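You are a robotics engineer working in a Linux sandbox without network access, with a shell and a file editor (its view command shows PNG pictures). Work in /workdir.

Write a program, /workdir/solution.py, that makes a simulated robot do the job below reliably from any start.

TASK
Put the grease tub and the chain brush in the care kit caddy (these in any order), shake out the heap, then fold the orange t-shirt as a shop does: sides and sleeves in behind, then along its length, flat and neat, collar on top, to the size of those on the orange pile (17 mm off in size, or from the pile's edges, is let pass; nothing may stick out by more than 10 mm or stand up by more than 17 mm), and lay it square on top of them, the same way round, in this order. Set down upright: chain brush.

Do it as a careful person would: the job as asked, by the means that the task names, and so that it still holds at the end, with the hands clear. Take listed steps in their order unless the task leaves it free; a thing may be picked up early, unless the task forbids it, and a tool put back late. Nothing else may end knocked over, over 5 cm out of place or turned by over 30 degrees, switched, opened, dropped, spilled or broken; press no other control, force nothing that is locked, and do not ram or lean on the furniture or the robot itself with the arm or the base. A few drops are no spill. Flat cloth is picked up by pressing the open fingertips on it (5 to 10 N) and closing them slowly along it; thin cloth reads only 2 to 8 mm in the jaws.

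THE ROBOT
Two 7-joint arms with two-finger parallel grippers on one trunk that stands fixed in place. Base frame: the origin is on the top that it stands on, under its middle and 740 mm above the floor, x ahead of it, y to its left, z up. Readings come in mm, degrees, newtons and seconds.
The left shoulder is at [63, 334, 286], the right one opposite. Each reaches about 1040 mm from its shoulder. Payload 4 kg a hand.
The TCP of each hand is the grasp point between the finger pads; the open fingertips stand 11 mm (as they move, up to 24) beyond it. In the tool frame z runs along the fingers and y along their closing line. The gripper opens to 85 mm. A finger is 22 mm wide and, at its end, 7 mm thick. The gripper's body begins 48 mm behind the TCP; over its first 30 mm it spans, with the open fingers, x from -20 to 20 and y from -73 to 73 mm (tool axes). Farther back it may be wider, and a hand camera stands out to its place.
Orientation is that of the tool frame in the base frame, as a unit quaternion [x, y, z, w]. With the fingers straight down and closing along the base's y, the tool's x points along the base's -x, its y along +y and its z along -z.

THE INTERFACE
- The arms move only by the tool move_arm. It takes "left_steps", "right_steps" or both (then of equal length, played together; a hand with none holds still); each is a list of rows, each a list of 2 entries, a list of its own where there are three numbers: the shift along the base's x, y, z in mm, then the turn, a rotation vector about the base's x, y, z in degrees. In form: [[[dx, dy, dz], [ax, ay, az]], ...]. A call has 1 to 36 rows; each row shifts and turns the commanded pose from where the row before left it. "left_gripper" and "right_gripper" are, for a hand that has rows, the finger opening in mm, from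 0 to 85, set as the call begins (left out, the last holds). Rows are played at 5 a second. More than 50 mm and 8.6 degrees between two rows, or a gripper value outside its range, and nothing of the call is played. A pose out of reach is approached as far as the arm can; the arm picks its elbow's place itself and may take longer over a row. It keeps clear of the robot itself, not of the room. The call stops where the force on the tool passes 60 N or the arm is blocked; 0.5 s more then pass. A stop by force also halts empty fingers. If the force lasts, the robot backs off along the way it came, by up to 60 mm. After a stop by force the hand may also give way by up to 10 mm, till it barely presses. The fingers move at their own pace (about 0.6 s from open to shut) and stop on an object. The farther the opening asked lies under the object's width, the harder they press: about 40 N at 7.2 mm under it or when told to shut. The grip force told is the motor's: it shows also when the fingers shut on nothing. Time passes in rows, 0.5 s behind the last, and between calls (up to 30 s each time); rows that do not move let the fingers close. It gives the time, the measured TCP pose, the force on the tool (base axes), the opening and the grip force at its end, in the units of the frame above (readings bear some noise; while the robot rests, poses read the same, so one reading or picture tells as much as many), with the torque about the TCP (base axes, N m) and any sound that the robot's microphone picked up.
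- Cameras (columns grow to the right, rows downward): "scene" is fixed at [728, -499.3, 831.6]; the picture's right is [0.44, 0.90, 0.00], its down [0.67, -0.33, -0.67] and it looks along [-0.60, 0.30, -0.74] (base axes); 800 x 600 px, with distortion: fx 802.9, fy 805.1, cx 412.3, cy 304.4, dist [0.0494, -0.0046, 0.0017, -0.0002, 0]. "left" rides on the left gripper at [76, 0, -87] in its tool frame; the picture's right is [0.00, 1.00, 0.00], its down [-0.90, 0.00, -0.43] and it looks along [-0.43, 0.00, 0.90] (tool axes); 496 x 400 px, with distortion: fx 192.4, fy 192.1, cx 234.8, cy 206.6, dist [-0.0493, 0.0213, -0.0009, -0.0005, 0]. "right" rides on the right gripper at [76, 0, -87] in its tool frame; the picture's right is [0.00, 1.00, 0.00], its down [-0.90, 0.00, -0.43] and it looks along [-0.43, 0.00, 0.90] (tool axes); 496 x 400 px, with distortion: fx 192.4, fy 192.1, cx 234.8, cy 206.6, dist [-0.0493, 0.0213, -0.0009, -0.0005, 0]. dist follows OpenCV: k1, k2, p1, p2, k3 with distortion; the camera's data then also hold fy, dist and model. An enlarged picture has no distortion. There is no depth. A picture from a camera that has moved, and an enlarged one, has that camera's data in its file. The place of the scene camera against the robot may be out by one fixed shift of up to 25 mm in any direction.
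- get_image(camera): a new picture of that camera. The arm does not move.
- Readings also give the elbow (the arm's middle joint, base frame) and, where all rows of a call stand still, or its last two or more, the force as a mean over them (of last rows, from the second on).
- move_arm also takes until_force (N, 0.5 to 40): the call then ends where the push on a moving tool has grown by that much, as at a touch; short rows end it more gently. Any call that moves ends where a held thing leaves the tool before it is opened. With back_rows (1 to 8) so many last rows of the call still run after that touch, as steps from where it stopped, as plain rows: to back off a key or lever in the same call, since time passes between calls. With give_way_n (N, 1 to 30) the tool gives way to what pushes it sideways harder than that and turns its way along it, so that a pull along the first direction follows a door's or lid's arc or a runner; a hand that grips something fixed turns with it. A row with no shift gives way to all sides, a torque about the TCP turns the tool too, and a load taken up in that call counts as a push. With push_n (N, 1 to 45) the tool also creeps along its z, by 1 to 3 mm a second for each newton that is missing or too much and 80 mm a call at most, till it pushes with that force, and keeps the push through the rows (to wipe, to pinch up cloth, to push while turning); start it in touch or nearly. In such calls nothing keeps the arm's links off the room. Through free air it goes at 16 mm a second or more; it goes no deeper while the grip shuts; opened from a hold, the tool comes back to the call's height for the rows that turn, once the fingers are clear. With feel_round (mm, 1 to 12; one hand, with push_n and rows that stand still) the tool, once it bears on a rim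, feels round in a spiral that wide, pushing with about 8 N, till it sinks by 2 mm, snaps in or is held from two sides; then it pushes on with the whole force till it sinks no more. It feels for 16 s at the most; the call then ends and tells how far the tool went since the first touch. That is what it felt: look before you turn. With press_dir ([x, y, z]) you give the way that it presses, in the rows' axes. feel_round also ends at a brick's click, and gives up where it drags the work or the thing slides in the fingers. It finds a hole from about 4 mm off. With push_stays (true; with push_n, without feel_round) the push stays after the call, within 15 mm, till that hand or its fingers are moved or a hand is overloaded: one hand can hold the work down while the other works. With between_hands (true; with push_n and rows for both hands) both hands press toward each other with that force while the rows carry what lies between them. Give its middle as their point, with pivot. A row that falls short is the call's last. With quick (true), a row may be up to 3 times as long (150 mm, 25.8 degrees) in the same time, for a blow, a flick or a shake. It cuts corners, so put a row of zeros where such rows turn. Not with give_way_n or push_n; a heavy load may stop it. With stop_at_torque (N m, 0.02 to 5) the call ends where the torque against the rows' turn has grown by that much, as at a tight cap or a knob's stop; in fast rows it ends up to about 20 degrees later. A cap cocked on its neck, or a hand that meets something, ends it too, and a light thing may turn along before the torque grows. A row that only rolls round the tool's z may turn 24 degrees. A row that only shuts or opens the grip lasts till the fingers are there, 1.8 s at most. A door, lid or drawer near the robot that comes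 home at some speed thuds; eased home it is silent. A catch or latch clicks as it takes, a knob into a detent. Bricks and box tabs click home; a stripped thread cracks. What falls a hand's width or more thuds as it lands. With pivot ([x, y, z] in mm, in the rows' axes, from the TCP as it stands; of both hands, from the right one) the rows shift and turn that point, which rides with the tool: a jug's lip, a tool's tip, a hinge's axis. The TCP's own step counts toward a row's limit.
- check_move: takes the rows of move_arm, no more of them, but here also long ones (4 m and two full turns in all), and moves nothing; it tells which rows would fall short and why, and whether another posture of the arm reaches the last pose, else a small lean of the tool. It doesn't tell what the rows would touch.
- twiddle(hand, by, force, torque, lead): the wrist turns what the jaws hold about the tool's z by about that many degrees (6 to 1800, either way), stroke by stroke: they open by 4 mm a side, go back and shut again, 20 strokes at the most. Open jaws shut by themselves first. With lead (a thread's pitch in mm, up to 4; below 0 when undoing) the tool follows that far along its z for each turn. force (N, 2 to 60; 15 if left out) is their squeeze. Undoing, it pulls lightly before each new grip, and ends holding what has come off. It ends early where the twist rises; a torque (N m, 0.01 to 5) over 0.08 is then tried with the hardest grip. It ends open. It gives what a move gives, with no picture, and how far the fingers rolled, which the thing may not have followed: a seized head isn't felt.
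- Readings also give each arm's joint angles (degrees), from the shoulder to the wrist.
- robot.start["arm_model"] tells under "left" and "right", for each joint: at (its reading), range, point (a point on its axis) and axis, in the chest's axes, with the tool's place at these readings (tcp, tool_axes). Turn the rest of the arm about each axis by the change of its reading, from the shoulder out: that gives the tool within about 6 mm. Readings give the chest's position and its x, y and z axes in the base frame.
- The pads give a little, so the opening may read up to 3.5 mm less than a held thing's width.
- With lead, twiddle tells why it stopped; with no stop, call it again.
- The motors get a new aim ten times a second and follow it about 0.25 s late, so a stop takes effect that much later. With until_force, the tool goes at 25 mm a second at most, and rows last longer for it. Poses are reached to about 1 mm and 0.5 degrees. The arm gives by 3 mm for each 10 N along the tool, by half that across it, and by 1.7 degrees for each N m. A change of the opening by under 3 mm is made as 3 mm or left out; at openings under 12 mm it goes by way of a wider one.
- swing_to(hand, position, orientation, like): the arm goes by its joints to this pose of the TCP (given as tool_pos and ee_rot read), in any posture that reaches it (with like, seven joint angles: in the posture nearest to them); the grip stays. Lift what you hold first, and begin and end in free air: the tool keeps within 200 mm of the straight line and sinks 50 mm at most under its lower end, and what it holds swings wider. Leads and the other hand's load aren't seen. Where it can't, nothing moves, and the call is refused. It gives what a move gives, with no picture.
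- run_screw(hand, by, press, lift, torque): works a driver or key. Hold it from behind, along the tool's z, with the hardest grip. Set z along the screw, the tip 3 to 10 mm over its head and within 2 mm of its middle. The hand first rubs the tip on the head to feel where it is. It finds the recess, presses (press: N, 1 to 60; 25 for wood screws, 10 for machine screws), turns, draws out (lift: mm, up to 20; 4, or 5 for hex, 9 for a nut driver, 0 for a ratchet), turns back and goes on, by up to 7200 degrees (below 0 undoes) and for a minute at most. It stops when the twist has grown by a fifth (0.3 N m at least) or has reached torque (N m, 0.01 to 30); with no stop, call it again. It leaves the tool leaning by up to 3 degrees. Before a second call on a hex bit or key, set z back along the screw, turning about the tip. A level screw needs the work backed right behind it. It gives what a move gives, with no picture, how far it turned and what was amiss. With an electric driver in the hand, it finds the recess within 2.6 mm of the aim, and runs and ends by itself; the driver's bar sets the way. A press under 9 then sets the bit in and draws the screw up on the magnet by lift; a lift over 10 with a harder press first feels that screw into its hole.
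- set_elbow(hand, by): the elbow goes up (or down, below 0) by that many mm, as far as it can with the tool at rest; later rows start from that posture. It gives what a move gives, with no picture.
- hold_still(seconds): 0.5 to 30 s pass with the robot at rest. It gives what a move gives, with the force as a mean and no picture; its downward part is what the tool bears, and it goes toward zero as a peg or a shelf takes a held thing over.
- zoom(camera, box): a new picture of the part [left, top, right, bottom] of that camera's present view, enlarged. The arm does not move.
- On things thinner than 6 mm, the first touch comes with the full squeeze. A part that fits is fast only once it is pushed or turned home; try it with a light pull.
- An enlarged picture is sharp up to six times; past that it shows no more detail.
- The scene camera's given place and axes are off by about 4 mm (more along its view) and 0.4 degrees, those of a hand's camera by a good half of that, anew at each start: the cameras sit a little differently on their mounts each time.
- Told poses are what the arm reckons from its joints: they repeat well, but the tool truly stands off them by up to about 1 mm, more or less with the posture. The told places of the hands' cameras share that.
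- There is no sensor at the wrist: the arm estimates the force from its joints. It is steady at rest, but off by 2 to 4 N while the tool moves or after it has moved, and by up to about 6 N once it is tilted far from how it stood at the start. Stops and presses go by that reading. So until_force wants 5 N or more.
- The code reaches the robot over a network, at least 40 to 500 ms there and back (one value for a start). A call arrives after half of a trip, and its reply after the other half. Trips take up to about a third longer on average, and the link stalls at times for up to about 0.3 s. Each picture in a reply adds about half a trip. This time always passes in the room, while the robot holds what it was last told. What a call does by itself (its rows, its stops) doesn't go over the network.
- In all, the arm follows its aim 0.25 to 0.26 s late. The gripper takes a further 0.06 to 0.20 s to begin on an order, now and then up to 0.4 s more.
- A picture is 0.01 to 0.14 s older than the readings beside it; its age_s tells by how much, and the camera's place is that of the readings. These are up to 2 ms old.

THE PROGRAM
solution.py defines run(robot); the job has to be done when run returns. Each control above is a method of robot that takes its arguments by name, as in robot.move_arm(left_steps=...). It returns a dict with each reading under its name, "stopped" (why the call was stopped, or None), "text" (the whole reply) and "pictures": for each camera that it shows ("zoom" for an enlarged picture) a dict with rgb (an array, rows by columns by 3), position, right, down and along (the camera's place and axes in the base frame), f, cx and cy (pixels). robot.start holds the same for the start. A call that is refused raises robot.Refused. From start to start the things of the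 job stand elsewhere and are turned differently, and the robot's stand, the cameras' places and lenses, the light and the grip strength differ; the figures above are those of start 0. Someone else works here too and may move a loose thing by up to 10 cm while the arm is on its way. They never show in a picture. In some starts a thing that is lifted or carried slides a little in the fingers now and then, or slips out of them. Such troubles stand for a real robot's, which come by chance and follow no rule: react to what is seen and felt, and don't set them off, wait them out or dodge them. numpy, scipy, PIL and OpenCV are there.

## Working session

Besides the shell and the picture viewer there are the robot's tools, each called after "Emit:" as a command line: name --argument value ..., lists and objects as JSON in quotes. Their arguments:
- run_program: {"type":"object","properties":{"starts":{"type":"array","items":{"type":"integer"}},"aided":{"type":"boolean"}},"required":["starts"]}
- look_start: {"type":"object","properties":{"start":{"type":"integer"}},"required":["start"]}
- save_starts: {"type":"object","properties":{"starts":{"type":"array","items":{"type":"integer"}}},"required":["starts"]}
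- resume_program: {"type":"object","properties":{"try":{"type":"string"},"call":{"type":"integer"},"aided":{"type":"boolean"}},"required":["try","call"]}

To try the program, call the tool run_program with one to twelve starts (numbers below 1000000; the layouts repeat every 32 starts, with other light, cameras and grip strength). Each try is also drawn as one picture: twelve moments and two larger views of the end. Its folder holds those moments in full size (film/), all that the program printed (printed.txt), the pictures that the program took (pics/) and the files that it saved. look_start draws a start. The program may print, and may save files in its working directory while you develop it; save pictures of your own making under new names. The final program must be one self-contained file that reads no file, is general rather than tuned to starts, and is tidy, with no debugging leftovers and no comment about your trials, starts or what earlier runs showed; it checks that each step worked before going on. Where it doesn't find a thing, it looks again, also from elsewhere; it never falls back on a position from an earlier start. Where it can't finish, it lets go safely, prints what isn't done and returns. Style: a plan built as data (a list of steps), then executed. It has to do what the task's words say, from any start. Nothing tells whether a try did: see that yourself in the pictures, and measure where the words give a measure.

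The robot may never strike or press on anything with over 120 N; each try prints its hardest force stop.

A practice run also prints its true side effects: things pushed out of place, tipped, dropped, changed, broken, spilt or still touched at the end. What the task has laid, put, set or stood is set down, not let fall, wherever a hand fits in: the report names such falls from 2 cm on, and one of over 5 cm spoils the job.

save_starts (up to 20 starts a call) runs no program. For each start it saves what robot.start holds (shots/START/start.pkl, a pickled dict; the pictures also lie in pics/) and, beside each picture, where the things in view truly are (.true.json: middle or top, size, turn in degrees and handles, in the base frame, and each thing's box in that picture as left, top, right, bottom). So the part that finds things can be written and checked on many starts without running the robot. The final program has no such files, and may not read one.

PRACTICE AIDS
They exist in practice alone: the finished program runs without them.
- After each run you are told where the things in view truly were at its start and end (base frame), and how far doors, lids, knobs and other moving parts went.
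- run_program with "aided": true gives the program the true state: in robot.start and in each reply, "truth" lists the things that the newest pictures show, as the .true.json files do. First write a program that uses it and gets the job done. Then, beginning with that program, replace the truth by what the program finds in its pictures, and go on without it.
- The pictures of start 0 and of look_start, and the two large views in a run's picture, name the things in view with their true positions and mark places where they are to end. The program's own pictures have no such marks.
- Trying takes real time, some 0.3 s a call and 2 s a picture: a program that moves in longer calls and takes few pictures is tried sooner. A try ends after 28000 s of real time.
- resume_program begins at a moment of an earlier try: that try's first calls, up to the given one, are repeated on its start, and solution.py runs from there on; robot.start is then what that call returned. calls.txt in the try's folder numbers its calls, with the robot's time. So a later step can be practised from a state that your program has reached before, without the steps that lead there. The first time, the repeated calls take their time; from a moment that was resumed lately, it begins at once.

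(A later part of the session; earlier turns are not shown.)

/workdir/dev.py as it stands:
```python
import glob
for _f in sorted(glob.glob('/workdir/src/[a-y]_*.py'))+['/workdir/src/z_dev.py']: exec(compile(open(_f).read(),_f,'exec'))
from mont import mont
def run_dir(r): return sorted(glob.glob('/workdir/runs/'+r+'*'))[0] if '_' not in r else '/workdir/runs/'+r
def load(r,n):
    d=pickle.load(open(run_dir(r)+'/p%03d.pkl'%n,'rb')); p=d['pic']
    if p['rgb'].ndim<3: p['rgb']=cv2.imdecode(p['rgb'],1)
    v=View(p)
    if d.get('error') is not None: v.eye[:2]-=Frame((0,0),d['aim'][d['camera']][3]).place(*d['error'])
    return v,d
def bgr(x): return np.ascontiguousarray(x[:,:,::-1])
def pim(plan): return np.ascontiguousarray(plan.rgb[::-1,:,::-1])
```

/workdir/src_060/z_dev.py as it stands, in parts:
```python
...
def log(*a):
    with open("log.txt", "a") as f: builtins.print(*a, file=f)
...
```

View /workdir/v/a.png

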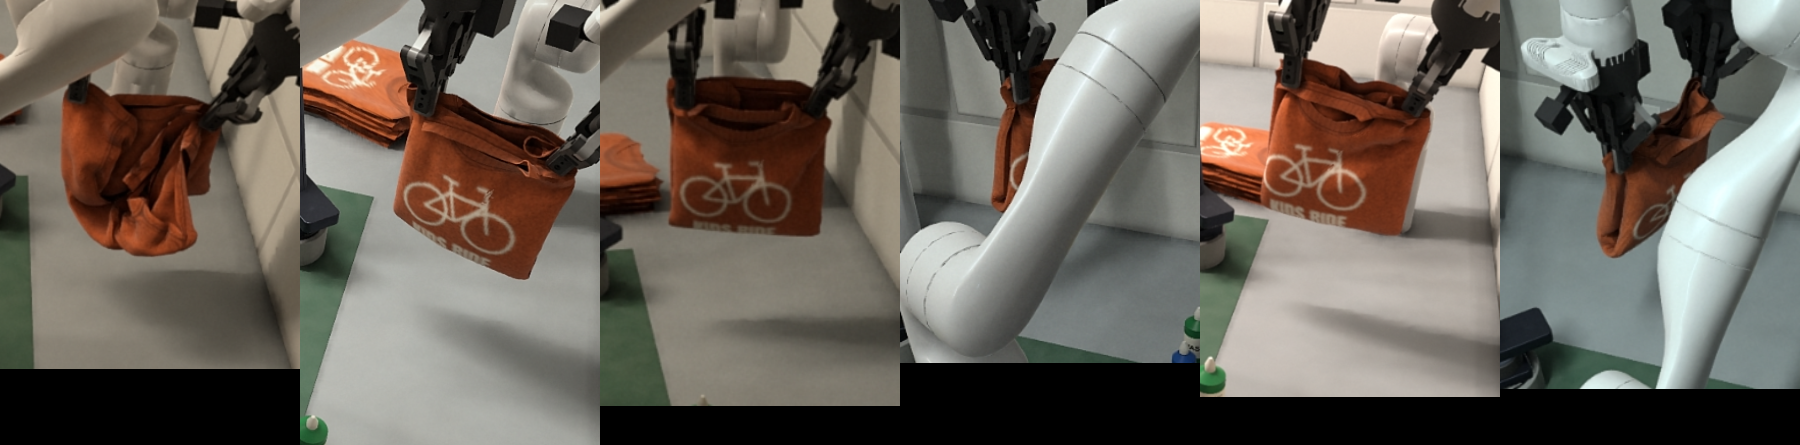

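```bash
cd /workdir; python3 - <<'E'
import glob,re
for d in sorted(glob.glob('runs/05[5679]_start*')+glob.glob('runs/060_start*')):
    L=open(d+'/log.txt').read().split('\n')
    for i,l in enumerate(L):
        if l.startswith('layers'):
            sh=[x for x in L[:i] if x.startswith('shoulders')][-1]
            prev=[x for x in L[i-13:i] if re.match(r'#\d+ [lr] ',x)]
            f=lambda x:(re.search(r'\[.*?\]',x).group(0).split(',')[2].strip(),re.search(r'F \[.*?\]',x).group(0).split(',')[2].strip(' ]'))
            rest=[]
            for x in L[i+1:]:
                if re.match(r'#\d+ [lr] ',x):
                    rest.append((x.split()[1],float(re.search(r'gap (\S+)',x).group(1)),int(re.search(r'\[.*?\]',x).group(0).split(',')[2])))
                    if rest[-1][1]>15: break
            g=lambda h:[r[1] for r in rest if r[0]==h and r[1]<15 and r[2]>200]
            print(d[5:].replace('_start',' '),re.sub(r'shoulders \[.*?\] top \S+','',sh).replace('.0',''),'z,F',*f(prev[0]),*f(prev[1]),'|',l[7:],'->',g('l')[:1],g('r')[:1],'->',g('l')[-1:],g('r')[-1:])
E
```

```text
057 0  edge -7 L 224 inner -72 z,F 40 4 0 14 | 8.0 7.2 -> [8.0] [6.8] -> [7.6] [6.5]
057 13  edge -5 L 234 inner -72 z,F 40 0 -1 14 | 6.6 6.6 -> [6.3] [4.9] -> [6.3] [3.8]
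057 16  edge -9 L 232 inner -72 z,F 40 -2 1 18 | 6.9 7.5 -> [6.3] [7.2] -> [6.3] [6.9]
057 18  edge -9 L 225 inner -72 z,F 39 1 1 14 | 9.2 8.8 -> [8.5] [8.1] -> [8.5] [7.5]
057 2  edge -15 L 237 inner -72 z,F 40 1 3 17 | 5.5 6.7 -> [4.8] [6.3] -> [4.4] [6.3]
057 20  edge -13 L 224 inner -72 z,F 40 -1 2 16 | 8.1 8.8 -> [7.2] [8.1] -> [6.8] [7.5]
057 27  edge -10 L 224 inner -72 z,F 40 0 4 19 | 7.1 7.5 -> [4.8] [6.8] -> [4.4] [6.5]
057 3  edge -10 L 238 inner -72 z,F 40 1 0 16 | 6.7 4.9 -> [6.4] [4.9] -> [6.1] [4.3]
057 31  edge -6 L 225 inner -72 z,F 39 -1 0 13 | 7.6 8.4 -> [7.1] [8.0] -> [6.9] [7.6]
057 4  edge -14 L 223 inner -72 z,F 40 0 2 15 | 6.5 7.2 -> [6.1] [6.8] -> [5.5] [6.8]
057 9  edge -8 L 232 inner -72 z,F 41 2 -1 12 | 7.6 7.6 -> [7.3] [7.3] -> [6.9] [6.9]
059 0  edge -3 L 238 inner -85 z,F -9 9 20 4 | 0.0 8.0 -> [0.0] [8.0] -> [0.0] [8.0]
059 1  edge -11 L 257 inner -94 z,F -5 8 -4 7 | 2.1 7.6 -> [2.1] [7.1] -> [1.6] [6.9]
059 11  edge -9 L 252 inner -93 z,F -4 7 -1 6 | 7.3 7.3 -> [6.8] [7.3] -> [6.8] [6.8]
059 13  edge -10 L 253 inner -93 z,F -5 6 -5 8 | 4.9 7.3 -> [4.9] [7.3] -> [4.5] [7.3]
059 16  edge -4 L 245 inner -87 z,F -9 7 26 8 | 0.0 5.1 -> [0.0] [4.8] -> [0.0] [4.8]
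059 19  edge -13 L 251 inner -95 z,F -5 4 -5 8 | 5.5 8.8 -> [4.8] [8.4] -> [4.4] [7.9]
059 21  edge -11 L 253 inner -94 z,F -3 4 -4 10 | 7.7 7.3 -> [7.3] [4.9] -> [6.6] [4.5]
059 23  edge -2 L 245 inner -84 z,F -3 5 -1 4 | 7.1 6.3 -> [7.1] [6.3] -> [6.7] [5.2]
059 4  edge -5 L 243 inner -88 z,F -4 5 -4 9 | 6.8 7.2 -> [6.5] [6.5] -> [6.5] [6.5]
059 5  edge -22 L 256 inner -106 z,F -4 5 -6 5 | 5.9 6.4 -> [4.8] [6.4] -> [4.4] [5.9]
059 8  edge -10 L 248 inner -93 z,F -2 5 -6 6 | 4.8 7.8 -> [4.8] [7.0] -> [4.4] [7.0]
060 0  edge -10 L 223 inner -62 z,F 40 5 3 17 | 8.4 8.0 -> [8.0] [7.2] -> [8.0] [7.2]
060 1  edge -8 L 218 inner -62 z,F 40 1 2 11 | 7.1 6.4 -> [6.4] [6.4] -> [2.1] [5.3]
060 14  edge -11 L 217 inner -62 z,F 40 1 3 11 | 7.9 4.3 -> [7.6] [4.3] -> [7.2] [4.0]
060 16  edge -11 L 220 inner -62 z,F 40 -2 1 14 | 7.5 7.2 -> [7.5] [4.5] -> [7.2] [3.9]
060 21  edge -17 L 219 inner -62 z,F 40 0 5 18 | 6.6 6.6 -> [2.8] [6.3] -> [2.8] [5.9]
060 23  edge -8 L 220 inner -62 z,F 40 -1 3 18 | 4.8 8.8 -> [4.4] [7.6] -> [4.4] [7.6]
060 25  edge -10 L 215 inner -62 z,F 40 -1 2 14 | 6.3 6.6 -> [5.9] [4.5] -> [5.6] [3.8]
060 26  edge -14 L 229 inner -64 z,F 40 1 4 15 | 6.8 8.4 -> [6.5] [8.0] -> [6.5] [7.6]
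060 30  edge -13 L 217 inner -62 z,F 39 0 4 15 | 4.6 8.7 -> [4.2] [8.0] -> [3.4] [7.2]
060 6  edge -12 L 220 inner -62 z,F 40 -1 4 16 | 7.2 6.0 -> [6.0] [5.7] -> [6.0] [4.8]
```

```bash
cd /workdir; python3 st.py 060 1.15 ef 0 6 14 16 23 25 26 30 | cut -c1-75
```

```text
060_start0 40 top 48.0 h50,95,99 [29. 38. 41.] corners+neck [[-83, 102], [9
060_start0 64 top 32.0 h50,95,99 [24. 29. 30.] corners+neck [[-84, 100], [9
060_start6 42 top 41.0 h50,95,99 [23. 33. 35.] corners+neck [[-98, -93], [-
060_start6 66 top 38.0 h50,95,99 [20. 28. 29.] corners+neck [[-93, -105], [
060_start14 44 top 51.0 h50,95,99 [30. 42. 44.] corners+neck [[-85, 92], [9
060_start14 74 top 32.0 h50,95,99 [24. 30. 32.] corners+neck [[-85, 91], [9
060_start16 44 top 45.0 h50,95,99 [24. 36. 38.] corners+neck [[-86, 91], [8
060_start16 68 top 34.0 h50,95,99 [22. 29. 30.] corners+neck [[-87, 88], [9
060_start23 44 top 51.0 h50,95,99 [29. 40. 41.] corners+neck [[-87, -108], 
060_start23 62 top 34.0 h50,95,99 [23. 28. 29.] corners+neck [[-88, -109], 
060_start25 42 top 54.0 h50,95,99 [28. 41. 42.] corners+neck [[-88, -80], [
060_start25 72 top 34.0 h50,95,99 [23. 30. 32.] corners+neck [[-83, -97], [
060_start26 42 top 40.0 h50,95,99 [22. 30. 34.] corners+neck [[-85, -99], [
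060_start26 66 top 32.0 h50,95,99 [18. 24. 26.] corners+neck [[-80, -105], 
060_start30 46 top 50.0 h50,95,99 [30. 47. 48.] corners+neck [[-92, -88], [
060_start30 76 top 34.0 h50,95,99 [23. 28. 29.] corners+neck [[-106, -90], 
```

View /workdir/v/a.png

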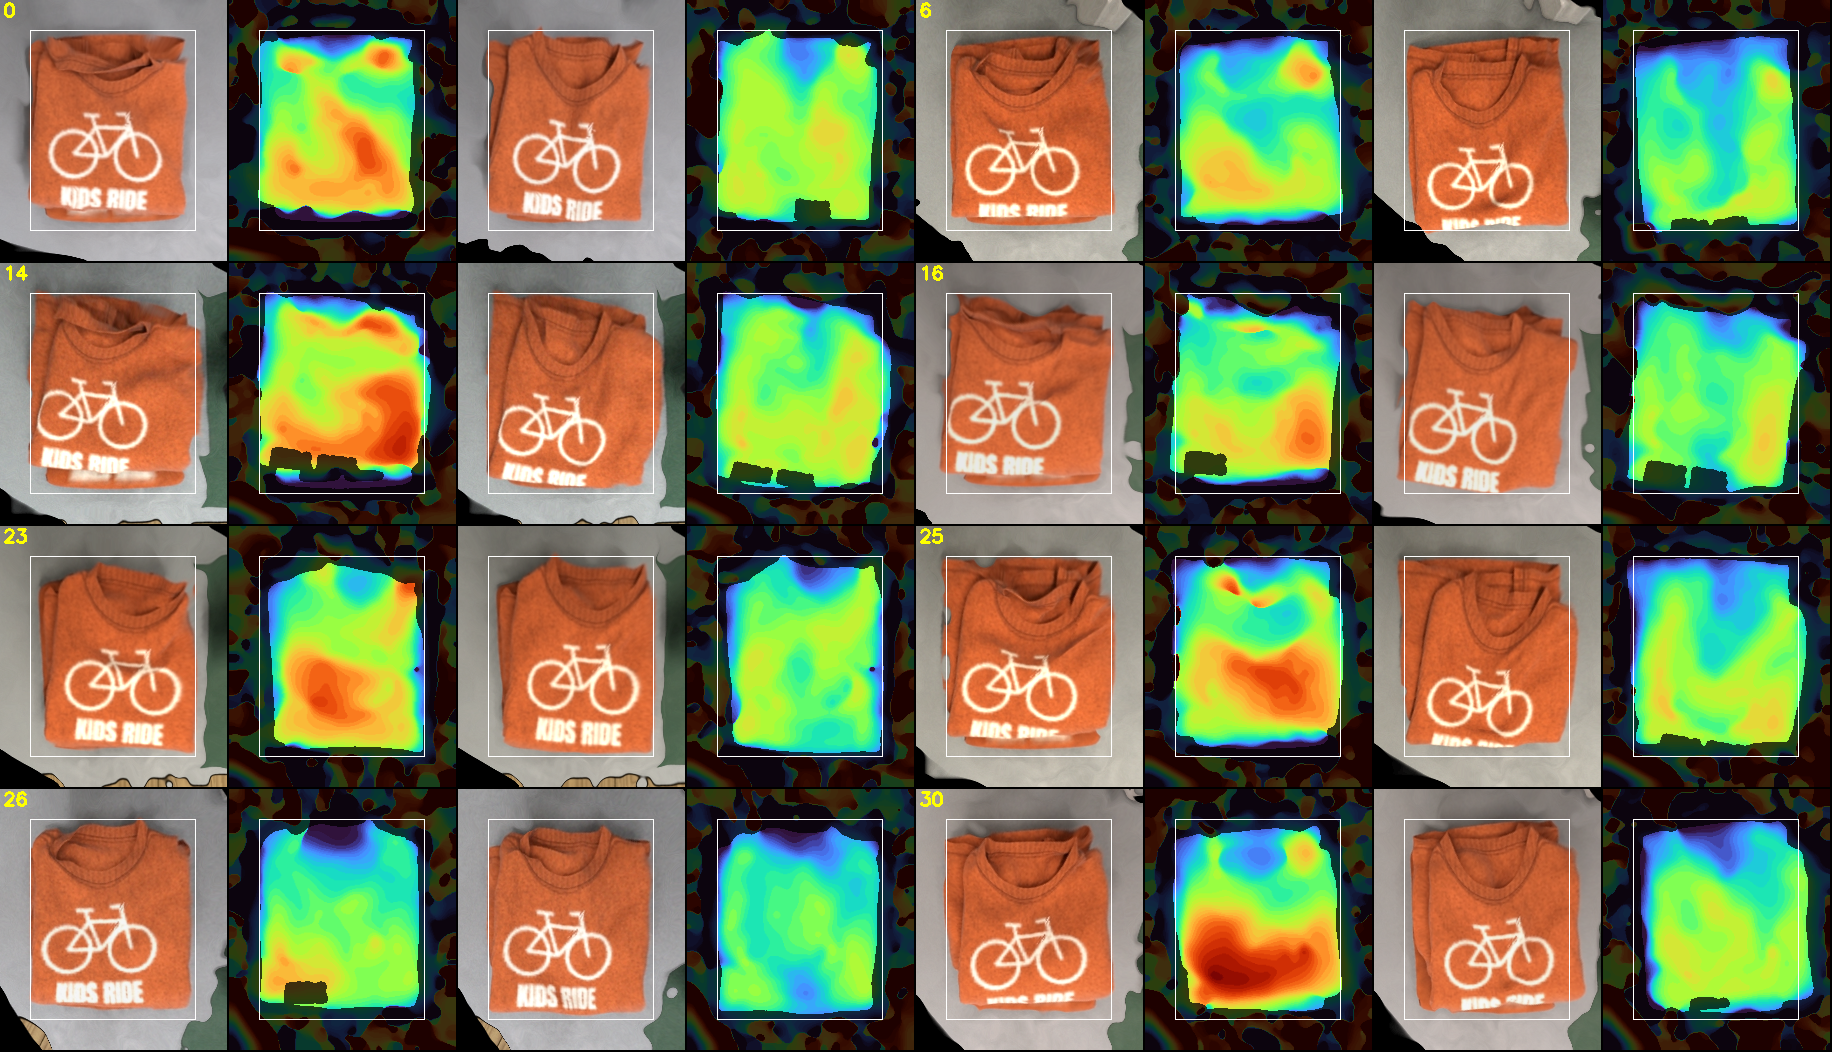

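```bash
cd /workdir; grep -B7 -A4 "^TROUBLE" runs/060_start0/log.txt | sed 's/ r *[0-9]* t[0-9.]*//' | cut -c1-220; echo; grep -B3 -A1 "^TROUBLE Out" runs/060_start12/log.txt | head -5 | sed 's/ r *[0-9]* t[0-9.]*//' | cut -c1-260; cat src/f_kit.py | sed -n 1,400p | grep -n "def \|raise" 
```

```text
collar 41 -6
#249 l 12 [-399, 113, 132, -195, 0, 0] e1.3 F [0, 0, 0] gap 22.4  sw7 q 155 10 -35 130 9 41 43 
#250 l 11 [-389, 148, 132, -195, 0, 0] e1.1 F [0, -1, -1] gap 22.4  sw7 q 148 8 -47 134 9 40 37 
collar -30 -2
#251 l  2 [-329, 97, 132, -195, 0, 0] e0.8 F [-2, 0, 0] gap 22.4  sw4 q 131 5 -43 135 5 40 61 
   > left hand out of reach, approached as far as the arm can: row 7 (row 7: joint 4 at its end (1 is at the shoulder); short by 4.0 mm and 0.0 degrees)
#252 l 11 [-323, 121, 75, -195, 0, 0] e58.3 F [0, -2, -1] gap 22.4  sw14 q 135 17 -46 144 28 26 32 TIGHT {'joints': (-9, 8)}
TROUBLE OutOfReach('a pose was out of reach') 
#253 l  5 [-324, 121, 166, -195, 0, 0] e1.3 F [-1, -1, 0] gap 22.4  sw-10 q 106 -7 -60 134 -9 49 79 TIGHT {'joints': (0, 0)}
== pat down what still stands up call 253 pic 62
#254 l 12 [-356, 68, 299, -120, 0, 4] e0.4 F [1, 1, -1] gap 60.4  sw-21 q 77 -13 -74 104 -14 83 15 
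#255 swing left [ 78. -13. -75. 105. -14.  83.  15.] [153.  -2. -17. 106.  -3.  80.  -4.] 460.2 [-0.3  0.2  0.3 -0.2  0.2  0. ]  gap 60.4

   > right hand out of reach, approached as far as the arm can: row 2 (row 2: the arm would meet the robot's body; short by 24.0 mm and 4.0 degrees)
#139 l  5 [-2, 398, 52, 66, -12, 21] e49.5 F [-1, 3, 1] gap 43.5  sw0 q 44 26 0 141 42 31 -105 TIGHT {'wall': (7, 0)}
#139 r  5 [-73, 271, 79, 247, 3, 21] e75.5 F [0, 4, -1] gap 44.5  sw0 q 91 40 0 92 27 38 89 
TROUBLE OutOfReach('a pose was out of reach') 
#140 l  5 [15, 366, 135, 67, -12, 21] e1.2 F [-1, 1, 0] gap 43.5  sw2 q 44 13 -7 131 26 53 -92 TIGHT {'wall': (9, 0)}
10:def balanced(plan):
19:def seen_at(plan, image, offset):
25:def summit(plan, score):
30:def boxes(plan, mask, least):
37:def best_box(plan, mask, size, tolerance):
44:def find_caddy(view, low, high):
63:def find_brush(view, low, high, z=35.0):
75:def find_tub(view, low, high, z=38.0):
89:def find_bottles(view, low, high):
110:def bottle_rods(centre, height):
116:def caddy_rods(caddy):
121:def thing_rods(thing, frame):
127:def look_over_kit(job):
140:    raise Trouble("the caddy, the tub or the brush is not in view")
143:def kit_rods(job, but=None):
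148:def in_tray(job, frame):
152:def backed_off(q, by):
159:def choose_grasp(arms, thing, frame, opening):
169:def hover_over(job, thing, opening):
184:            raise Trouble("the %s is no longer where it was seen" % thing["name"])
189:    raise Trouble("the %s does not stay in place" % thing["name"])
192:def carrying_height(job, thing, start, end):
200:def stow(job, thing):
209:        raise Trouble("the fingers met something on their way to the %s" % thing["name"])
212:        raise Trouble("the %s is not in the jaws" % thing["name"])
222:        raise Trouble("the %s is not in the caddy" % thing["name"])
```

```bash
cd /workdir; ls -d runs/*_start29; ls runs/060_start29/film; python3 - <<'E'
import cv2,numpy as np,glob
a=cv2.imread('runs/060_start29/d010_heap.jpg'); F=sorted(glob.glob('runs/060_start29/film/*'))
ims=[a]+[cv2.imread(f)[:,70:570] for f in F[1:4]]
cv2.imwrite('v/a.png',np.hstack([cv2.resize(i,(int(i.shape[1]*400/i.shape[0]),400)) for i in ims]))
E
for d in runs/05[4-9]_start* runs/060_start*; do echo -n "${d:5:3}_${d:14} $(awk '/== open the heap/{c++} /== shake the shirt by its sl/{c=9} c==1' $d/log.txt | grep -E '^#[0-9]+ r  2 ' | head -1 | sed 's/.*\[\(.*\)\] e.*gap \([0-9.]*\).*/\1 g\2/; s/,//g' | awk '{print $2,$5,$6,$7}'); "; done
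```

```text
runs/012_start29
runs/013_start29
runs/015_start29
runs/029_start29
runs/060_start29
00_0s.png
01_19s.png
02_44s.png
03_63s.png
04_93s.png
05_113s.png
06_142s.png
07_171s.png
08_220s.png
09_261s.png
10_336s.png
11_397s.png
054_1 341 0 0 g3.9; 054_10 322 0 0 g4.1; 054_11 338 -4 2 g4.4; 054_12 357 -2 3 g4.0; 054_15 370 -9 9 g4.4; 054_19 365 -11 7 g2.9; 054_21 310 0 0 g3.1; 054_22 314 0 0 g3.2; 054_23 354 -2 3 g3.1; 054_5 385 -12 21 g1.5; 054_6 329 0 0 g2.4; 054_7 353 -2 4 g2.9; 055_1 340 0 0 g2.8; 055_10 322 0 0 g4.1; 055_11 338 0 0 g3.9; 055_15 369 -9 9 g3.7; 055_19 366 -4 7 g3.3; 055_22 313 0 0 g3.5; 055_24 345 0 0 g2.6; 055_25 334 0 0 g3.1; 055_26 323 0 0 g3.2; 055_5 384 -12 21 g2.0; 055_6 328 0 0 g3.6; 055_7 353 -2 4 g3.3; 056_1 340 0 0 g3.7; 056_10 323 0 0 g3.2; 056_11 338 0 0 g3.1; 056_15 371 -9 9 g3.7; 056_17 379 -17 17 g2.2; 056_19 365 -4 7 g4.4; 056_22 313 0 0 g3.2; 056_24 346 0 0 g2.6; 056_27 329 0 0 g2.7; 056_28 354 -2 3 g3.2; 056_31 327 0 0 g3.2; 056_7 353 -2 3 g2.9; 057_0 347 0 0 g3.2; 057_13 364 -1 8 g3.5; 057_16 351 0 4 g2.7; 057_18 312 0 0 g6.8; 057_2 332 0 0 g3.0; 057_20 356 -2 3 g3.2; 057_21 310 0 0 g3.1; 057_27 330 0 0 g2.4; 057_3 375 -12 13 g2.3; 057_31 327 0 0 g3.2; 057_4 359 -4 7 g4.4; 057_9 360 -4 7 g3.6; 058_20 ; 059_0 346 0 0 g4.0; 059_1 340 0 0 g3.2; 059_11 338 0 0 g3.1; 059_12 357 -2 3 g3.2; 059_13 363 0 8 g3.8; 059_16 350 -1 4 g2.4; 059_19 366 -4 7 g2.9; 059_21 310 0 0 g3.1; 059_23 354 -2 4 g3.1; 059_4 359 -4 7 g3.2; 059_5 385 -5 18 g4.0; 059_8 340 0 0 g3.0; 060_0 346 0 0 g4.4; 060_1 340 0 0 g3.2; 060_12 357 -2 3 g3.2; 060_14 374 -6 12 g2.9; 060_16 350 -1 4 g2.4; 060_21 310 0 0 g3.1; 060_23 354 -2 4 g4.0; 060_25 335 -4 0 g3.1; 060_26 321 0 0 g3.6; 060_29 381 -17 17 g1.4; 060_30 350 0 4 g2.7; 060_6 328 0 0 g2.7; 
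```

View /workdir/v/a.png

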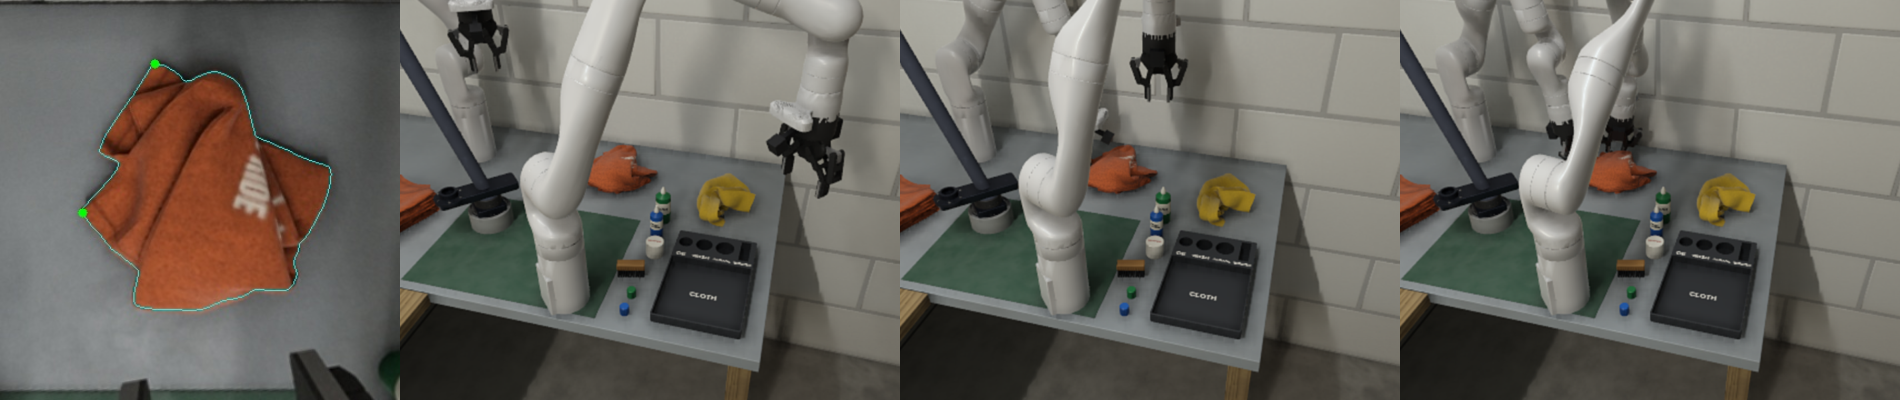

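```bash
cd /workdir; awk '/== open the heap/{c++} /== shake the shirt by its hem/{c=9} c==1' runs/054_start5/log.txt | grep -E "^#[0-9]+ r |TROUBLE|missed|>" | sed 's/ r *[0-9]* t[0-9.]*//; s/ sw.*//' | cut -c1-120 | tail -14; grep TROUBLE runs/054_start5/log.txt; for d in runs/05[2-9]_start* runs/060_start*; do awk -v d=${d:5} '/== open the heap/{c++} /== shake the shirt by its hem/{c=9} c==1 && /^#[0-9]+ r / {match($0,/gap [0-9.]+/); g=substr($0,RSTART+4,RLENGTH-4); if (g+0<15) s=s" "g} END{n=split(s,a," "); if (n && (a[1]<2.5 || a[n]<1.7)) print d, s}' $d/log.txt; done
```

```text
#32 r  6 [330, 100, 376, 90, 0, 0] e0.6 F [1, -1, -2] gap 40.0 
#35 r  6 [213, 251, 250, 100, 0, 0] e1.4 F [0, 0, -2] gap 40.0 
#38 r  6 [355, 250, 250, 100, 0, 0] e1.1 F [0, 0, -2] gap 40.0 
#41 r  7 [227, 384, 100, 83, -17, 17] e1.3 F [0, 0, -2] gap 40.0 
#42 r  5 [228, 384, 7, 82, -12, 21] e4.0 F [1, -1, 6] gap 34.8 
#43 r  2 [226, 385, 5, 83, -12, 21] e2.3 F [1, 0, 3] gap 1.5 
   > stopped in row 18 (right hand): the held thing left the tool; the commanded pose is now the measured one
#44 r 20 [390, 215, 475, 0, 5, 3] e94.6 F [1, 0, -1] gap 0.0 
TROUBLE stopped in row 18 (right hand): the held thing left the tool; the commanded pose is now the measured one
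TROUBLE stopped in row 18 (right hand): the held thing left the tool; the commanded pose is now the measured one
053_start14  2.4 2.4 2.4 2.4 2.4 2.4
053_start16  2.4 2.4 2.4 2.4 2.4 2.4
053_start3  2.3 2.3 2.3 2.3 2.3 2.3 2.3
054_start5  1.5 0.0
054_start6  2.4 2.1 2.1 2.1 2.1 2.1
055_start5  2.0 2.0 1.5 1.5 1.5 1.5 1.5 1.5
056_start17  2.2 2.2 1.9 1.9 1.9 1.9 1.9
057_start27  2.4 2.4 2.4 2.4 2.4 2.4 2.4
057_start3  2.3 2.3 2.0 2.0 2.0 2.0 2.0 2.0
059_start16  2.4 2.4 2.4 2.4 2.4 2.4 2.4
060_start16  2.4 2.4 2.4 2.4 2.4 2.4 2.4
060_start29  1.4 1.4 0.0 0.0 2.2 2.2 1.4 1.4
```

```bash
cd /workdir; sed -n 150,222p src/f_kit.py; for r in 055_start5 056_start17 057_start3 060_start14 056_start15; do awk '/== open the heap/{c++} /== shake the shirt by its sl/{c=9} c==1' runs/$r/log.txt | grep -E "^#[0-9]+ [lr] " | tail -12 | head -2 | grep -o '\[[^]]*\]' | sed -n '1p;3p' | tr '\n' ' '; echo; done
```

```text
def backed_off(q, by):
    """The pose drawn back along the fingers."""
    back = np.array(q, float)
    back[..., :3] -= by * tool_axes(q)[..., 2]
    return back


def choose_grasp(arms, thing, frame, opening):
    """The clearest way to take a standing thing by its sides."""
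    yaws = [in_range("right", frame.origin, frame.angle + turn) for turn in thing["turns"]]
    poses = np.vstack([with_leans([*frame.origin, z, yaw]) for yaw in yaws for z in (12, 18, 24)])
    sideways = np.abs(np.sum(poses[:, 4:] * left_of(toward(poses[:, 3])).T, 1))
    cost = sum(arms.strain("right", backed_off(poses, by), opening, 0, arms.other_arm("right")) for by in (0, 30)) / 2
    cost += 3 * sideways + 0.8 * poses[:, 2] + 0.04 * np.abs(poses[:, 3] - arms.aim["right"][3])
    return poses[np.argmin(cost)]


def hover_over(job, thing, opening):
    """Brings the open hand over a thing, until a last look shows it still in place. Gives the grasp."""
    arms, frame = job.arms, job.places[thing["name"]]
    for _ in range(4):
        grasp = choose_grasp(arms, thing, frame, opening)
        hover = backed_off(grasp, 80)
        above = backed_off(grasp, 170)
        arms.travel({"right": [[*arms.aim["right"][:3], above[3]], moved(above[:4], up=60)]}, grip=opening)
        arms.go({"right": above})
        arms.untwist("right")
        arms.go({"right": hover})
        area = frame.origin - 130, frame.origin + 130
        seen = thing["find"](arms.look("right"), *area)
        log("hover", thing["name"], grasp.round(), seen and (seen.origin - frame.origin).round(1)) #DEV
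        if seen is None:
            raise Trouble("the %s is no longer where it was seen" % thing["name"])
        shift, turn = seen.origin - frame.origin, wrap(2 * (seen.angle - frame.angle)) / 2
        if norm(shift) < 9 and abs(turn) < 10:
            return moved(grasp, shift)
        frame = seen
    raise Trouble("the %s does not stay in place" % thing["name"])


def carrying_height(job, thing, start, end):
    """How high a thing has to be lifted to pass over all that stands on its way."""
    way = np.linspace(start, end, 30)
    tops = [rod[5] + rod[6] for rod in kit_rods(job, thing)
            if norm(way[:, None] - np.linspace(rod[:2], rod[3:5], 20)).min() < rod[6] + thing["size"][1] / 2 + 4]
    return max(tops + [CADDY_RIM]) + 12


def stow(job, thing):
    """Stands a thing in the caddy's tray, and looks whether it is there."""
    arms, width = job.arms, thing["size"][0]
    if in_tray(job, job.places[thing["name"]]):
        return
    arms.things = kit_rods(job, thing)
    opening = width + 20
    grasp = hover_over(job, thing, opening)
    if arms.go({"right": [backed_off(grasp, 45), grasp]}, step=5, until_force=7):
        raise Trouble("the fingers met something on their way to the %s" % thing["name"])
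    arms.grip(["right"], width - 7, rows=3)
    if abs(arms.gap("right") - width) > 5:
        raise Trouble("the %s is not in the jaws" % thing["name"])
    spot = job.caddy.place(thing["spot"][0], thing["spot"][1] + TRAY_OFFSET)
    lifted = moved(grasp, up=carrying_height(job, thing, grasp[:2], spot))
    over = moved(lifted, spot - grasp[:2])
    arms.go({"right": [lifted, lifted, over, over]}, step=35)
    arms.go({"right": moved(grasp, spot - grasp[:2], TRAY_FLOOR - 4)}, step=5, until_force=7)
    arms.grip(["right"], opening)
    arms.go({"right": backed_off(arms.aim["right"], 110)})
    look_over_kit(job)
    if not in_tray(job, job.places[thing["name"]]):
        raise Trouble("the %s is not in the caddy" % thing["name"])
[134, 288, 3, -21, 0, 0] [133, 288, 9, -21, 0, 0] 
[270, 260, 2, -6, 0, 0] [268, 260, 9, -6, 0, 0] 
[165, 251, 3, 0, 0, 0] [164, 252, 10, 0, 0, 0] 
[206, 254, 3, -7, 1, 0] [205, 255, 10, -7, 0, 0] 
[165, 242, 2, 4, 0, 0] [163, 243, 10, 4, 0, 0] 
```

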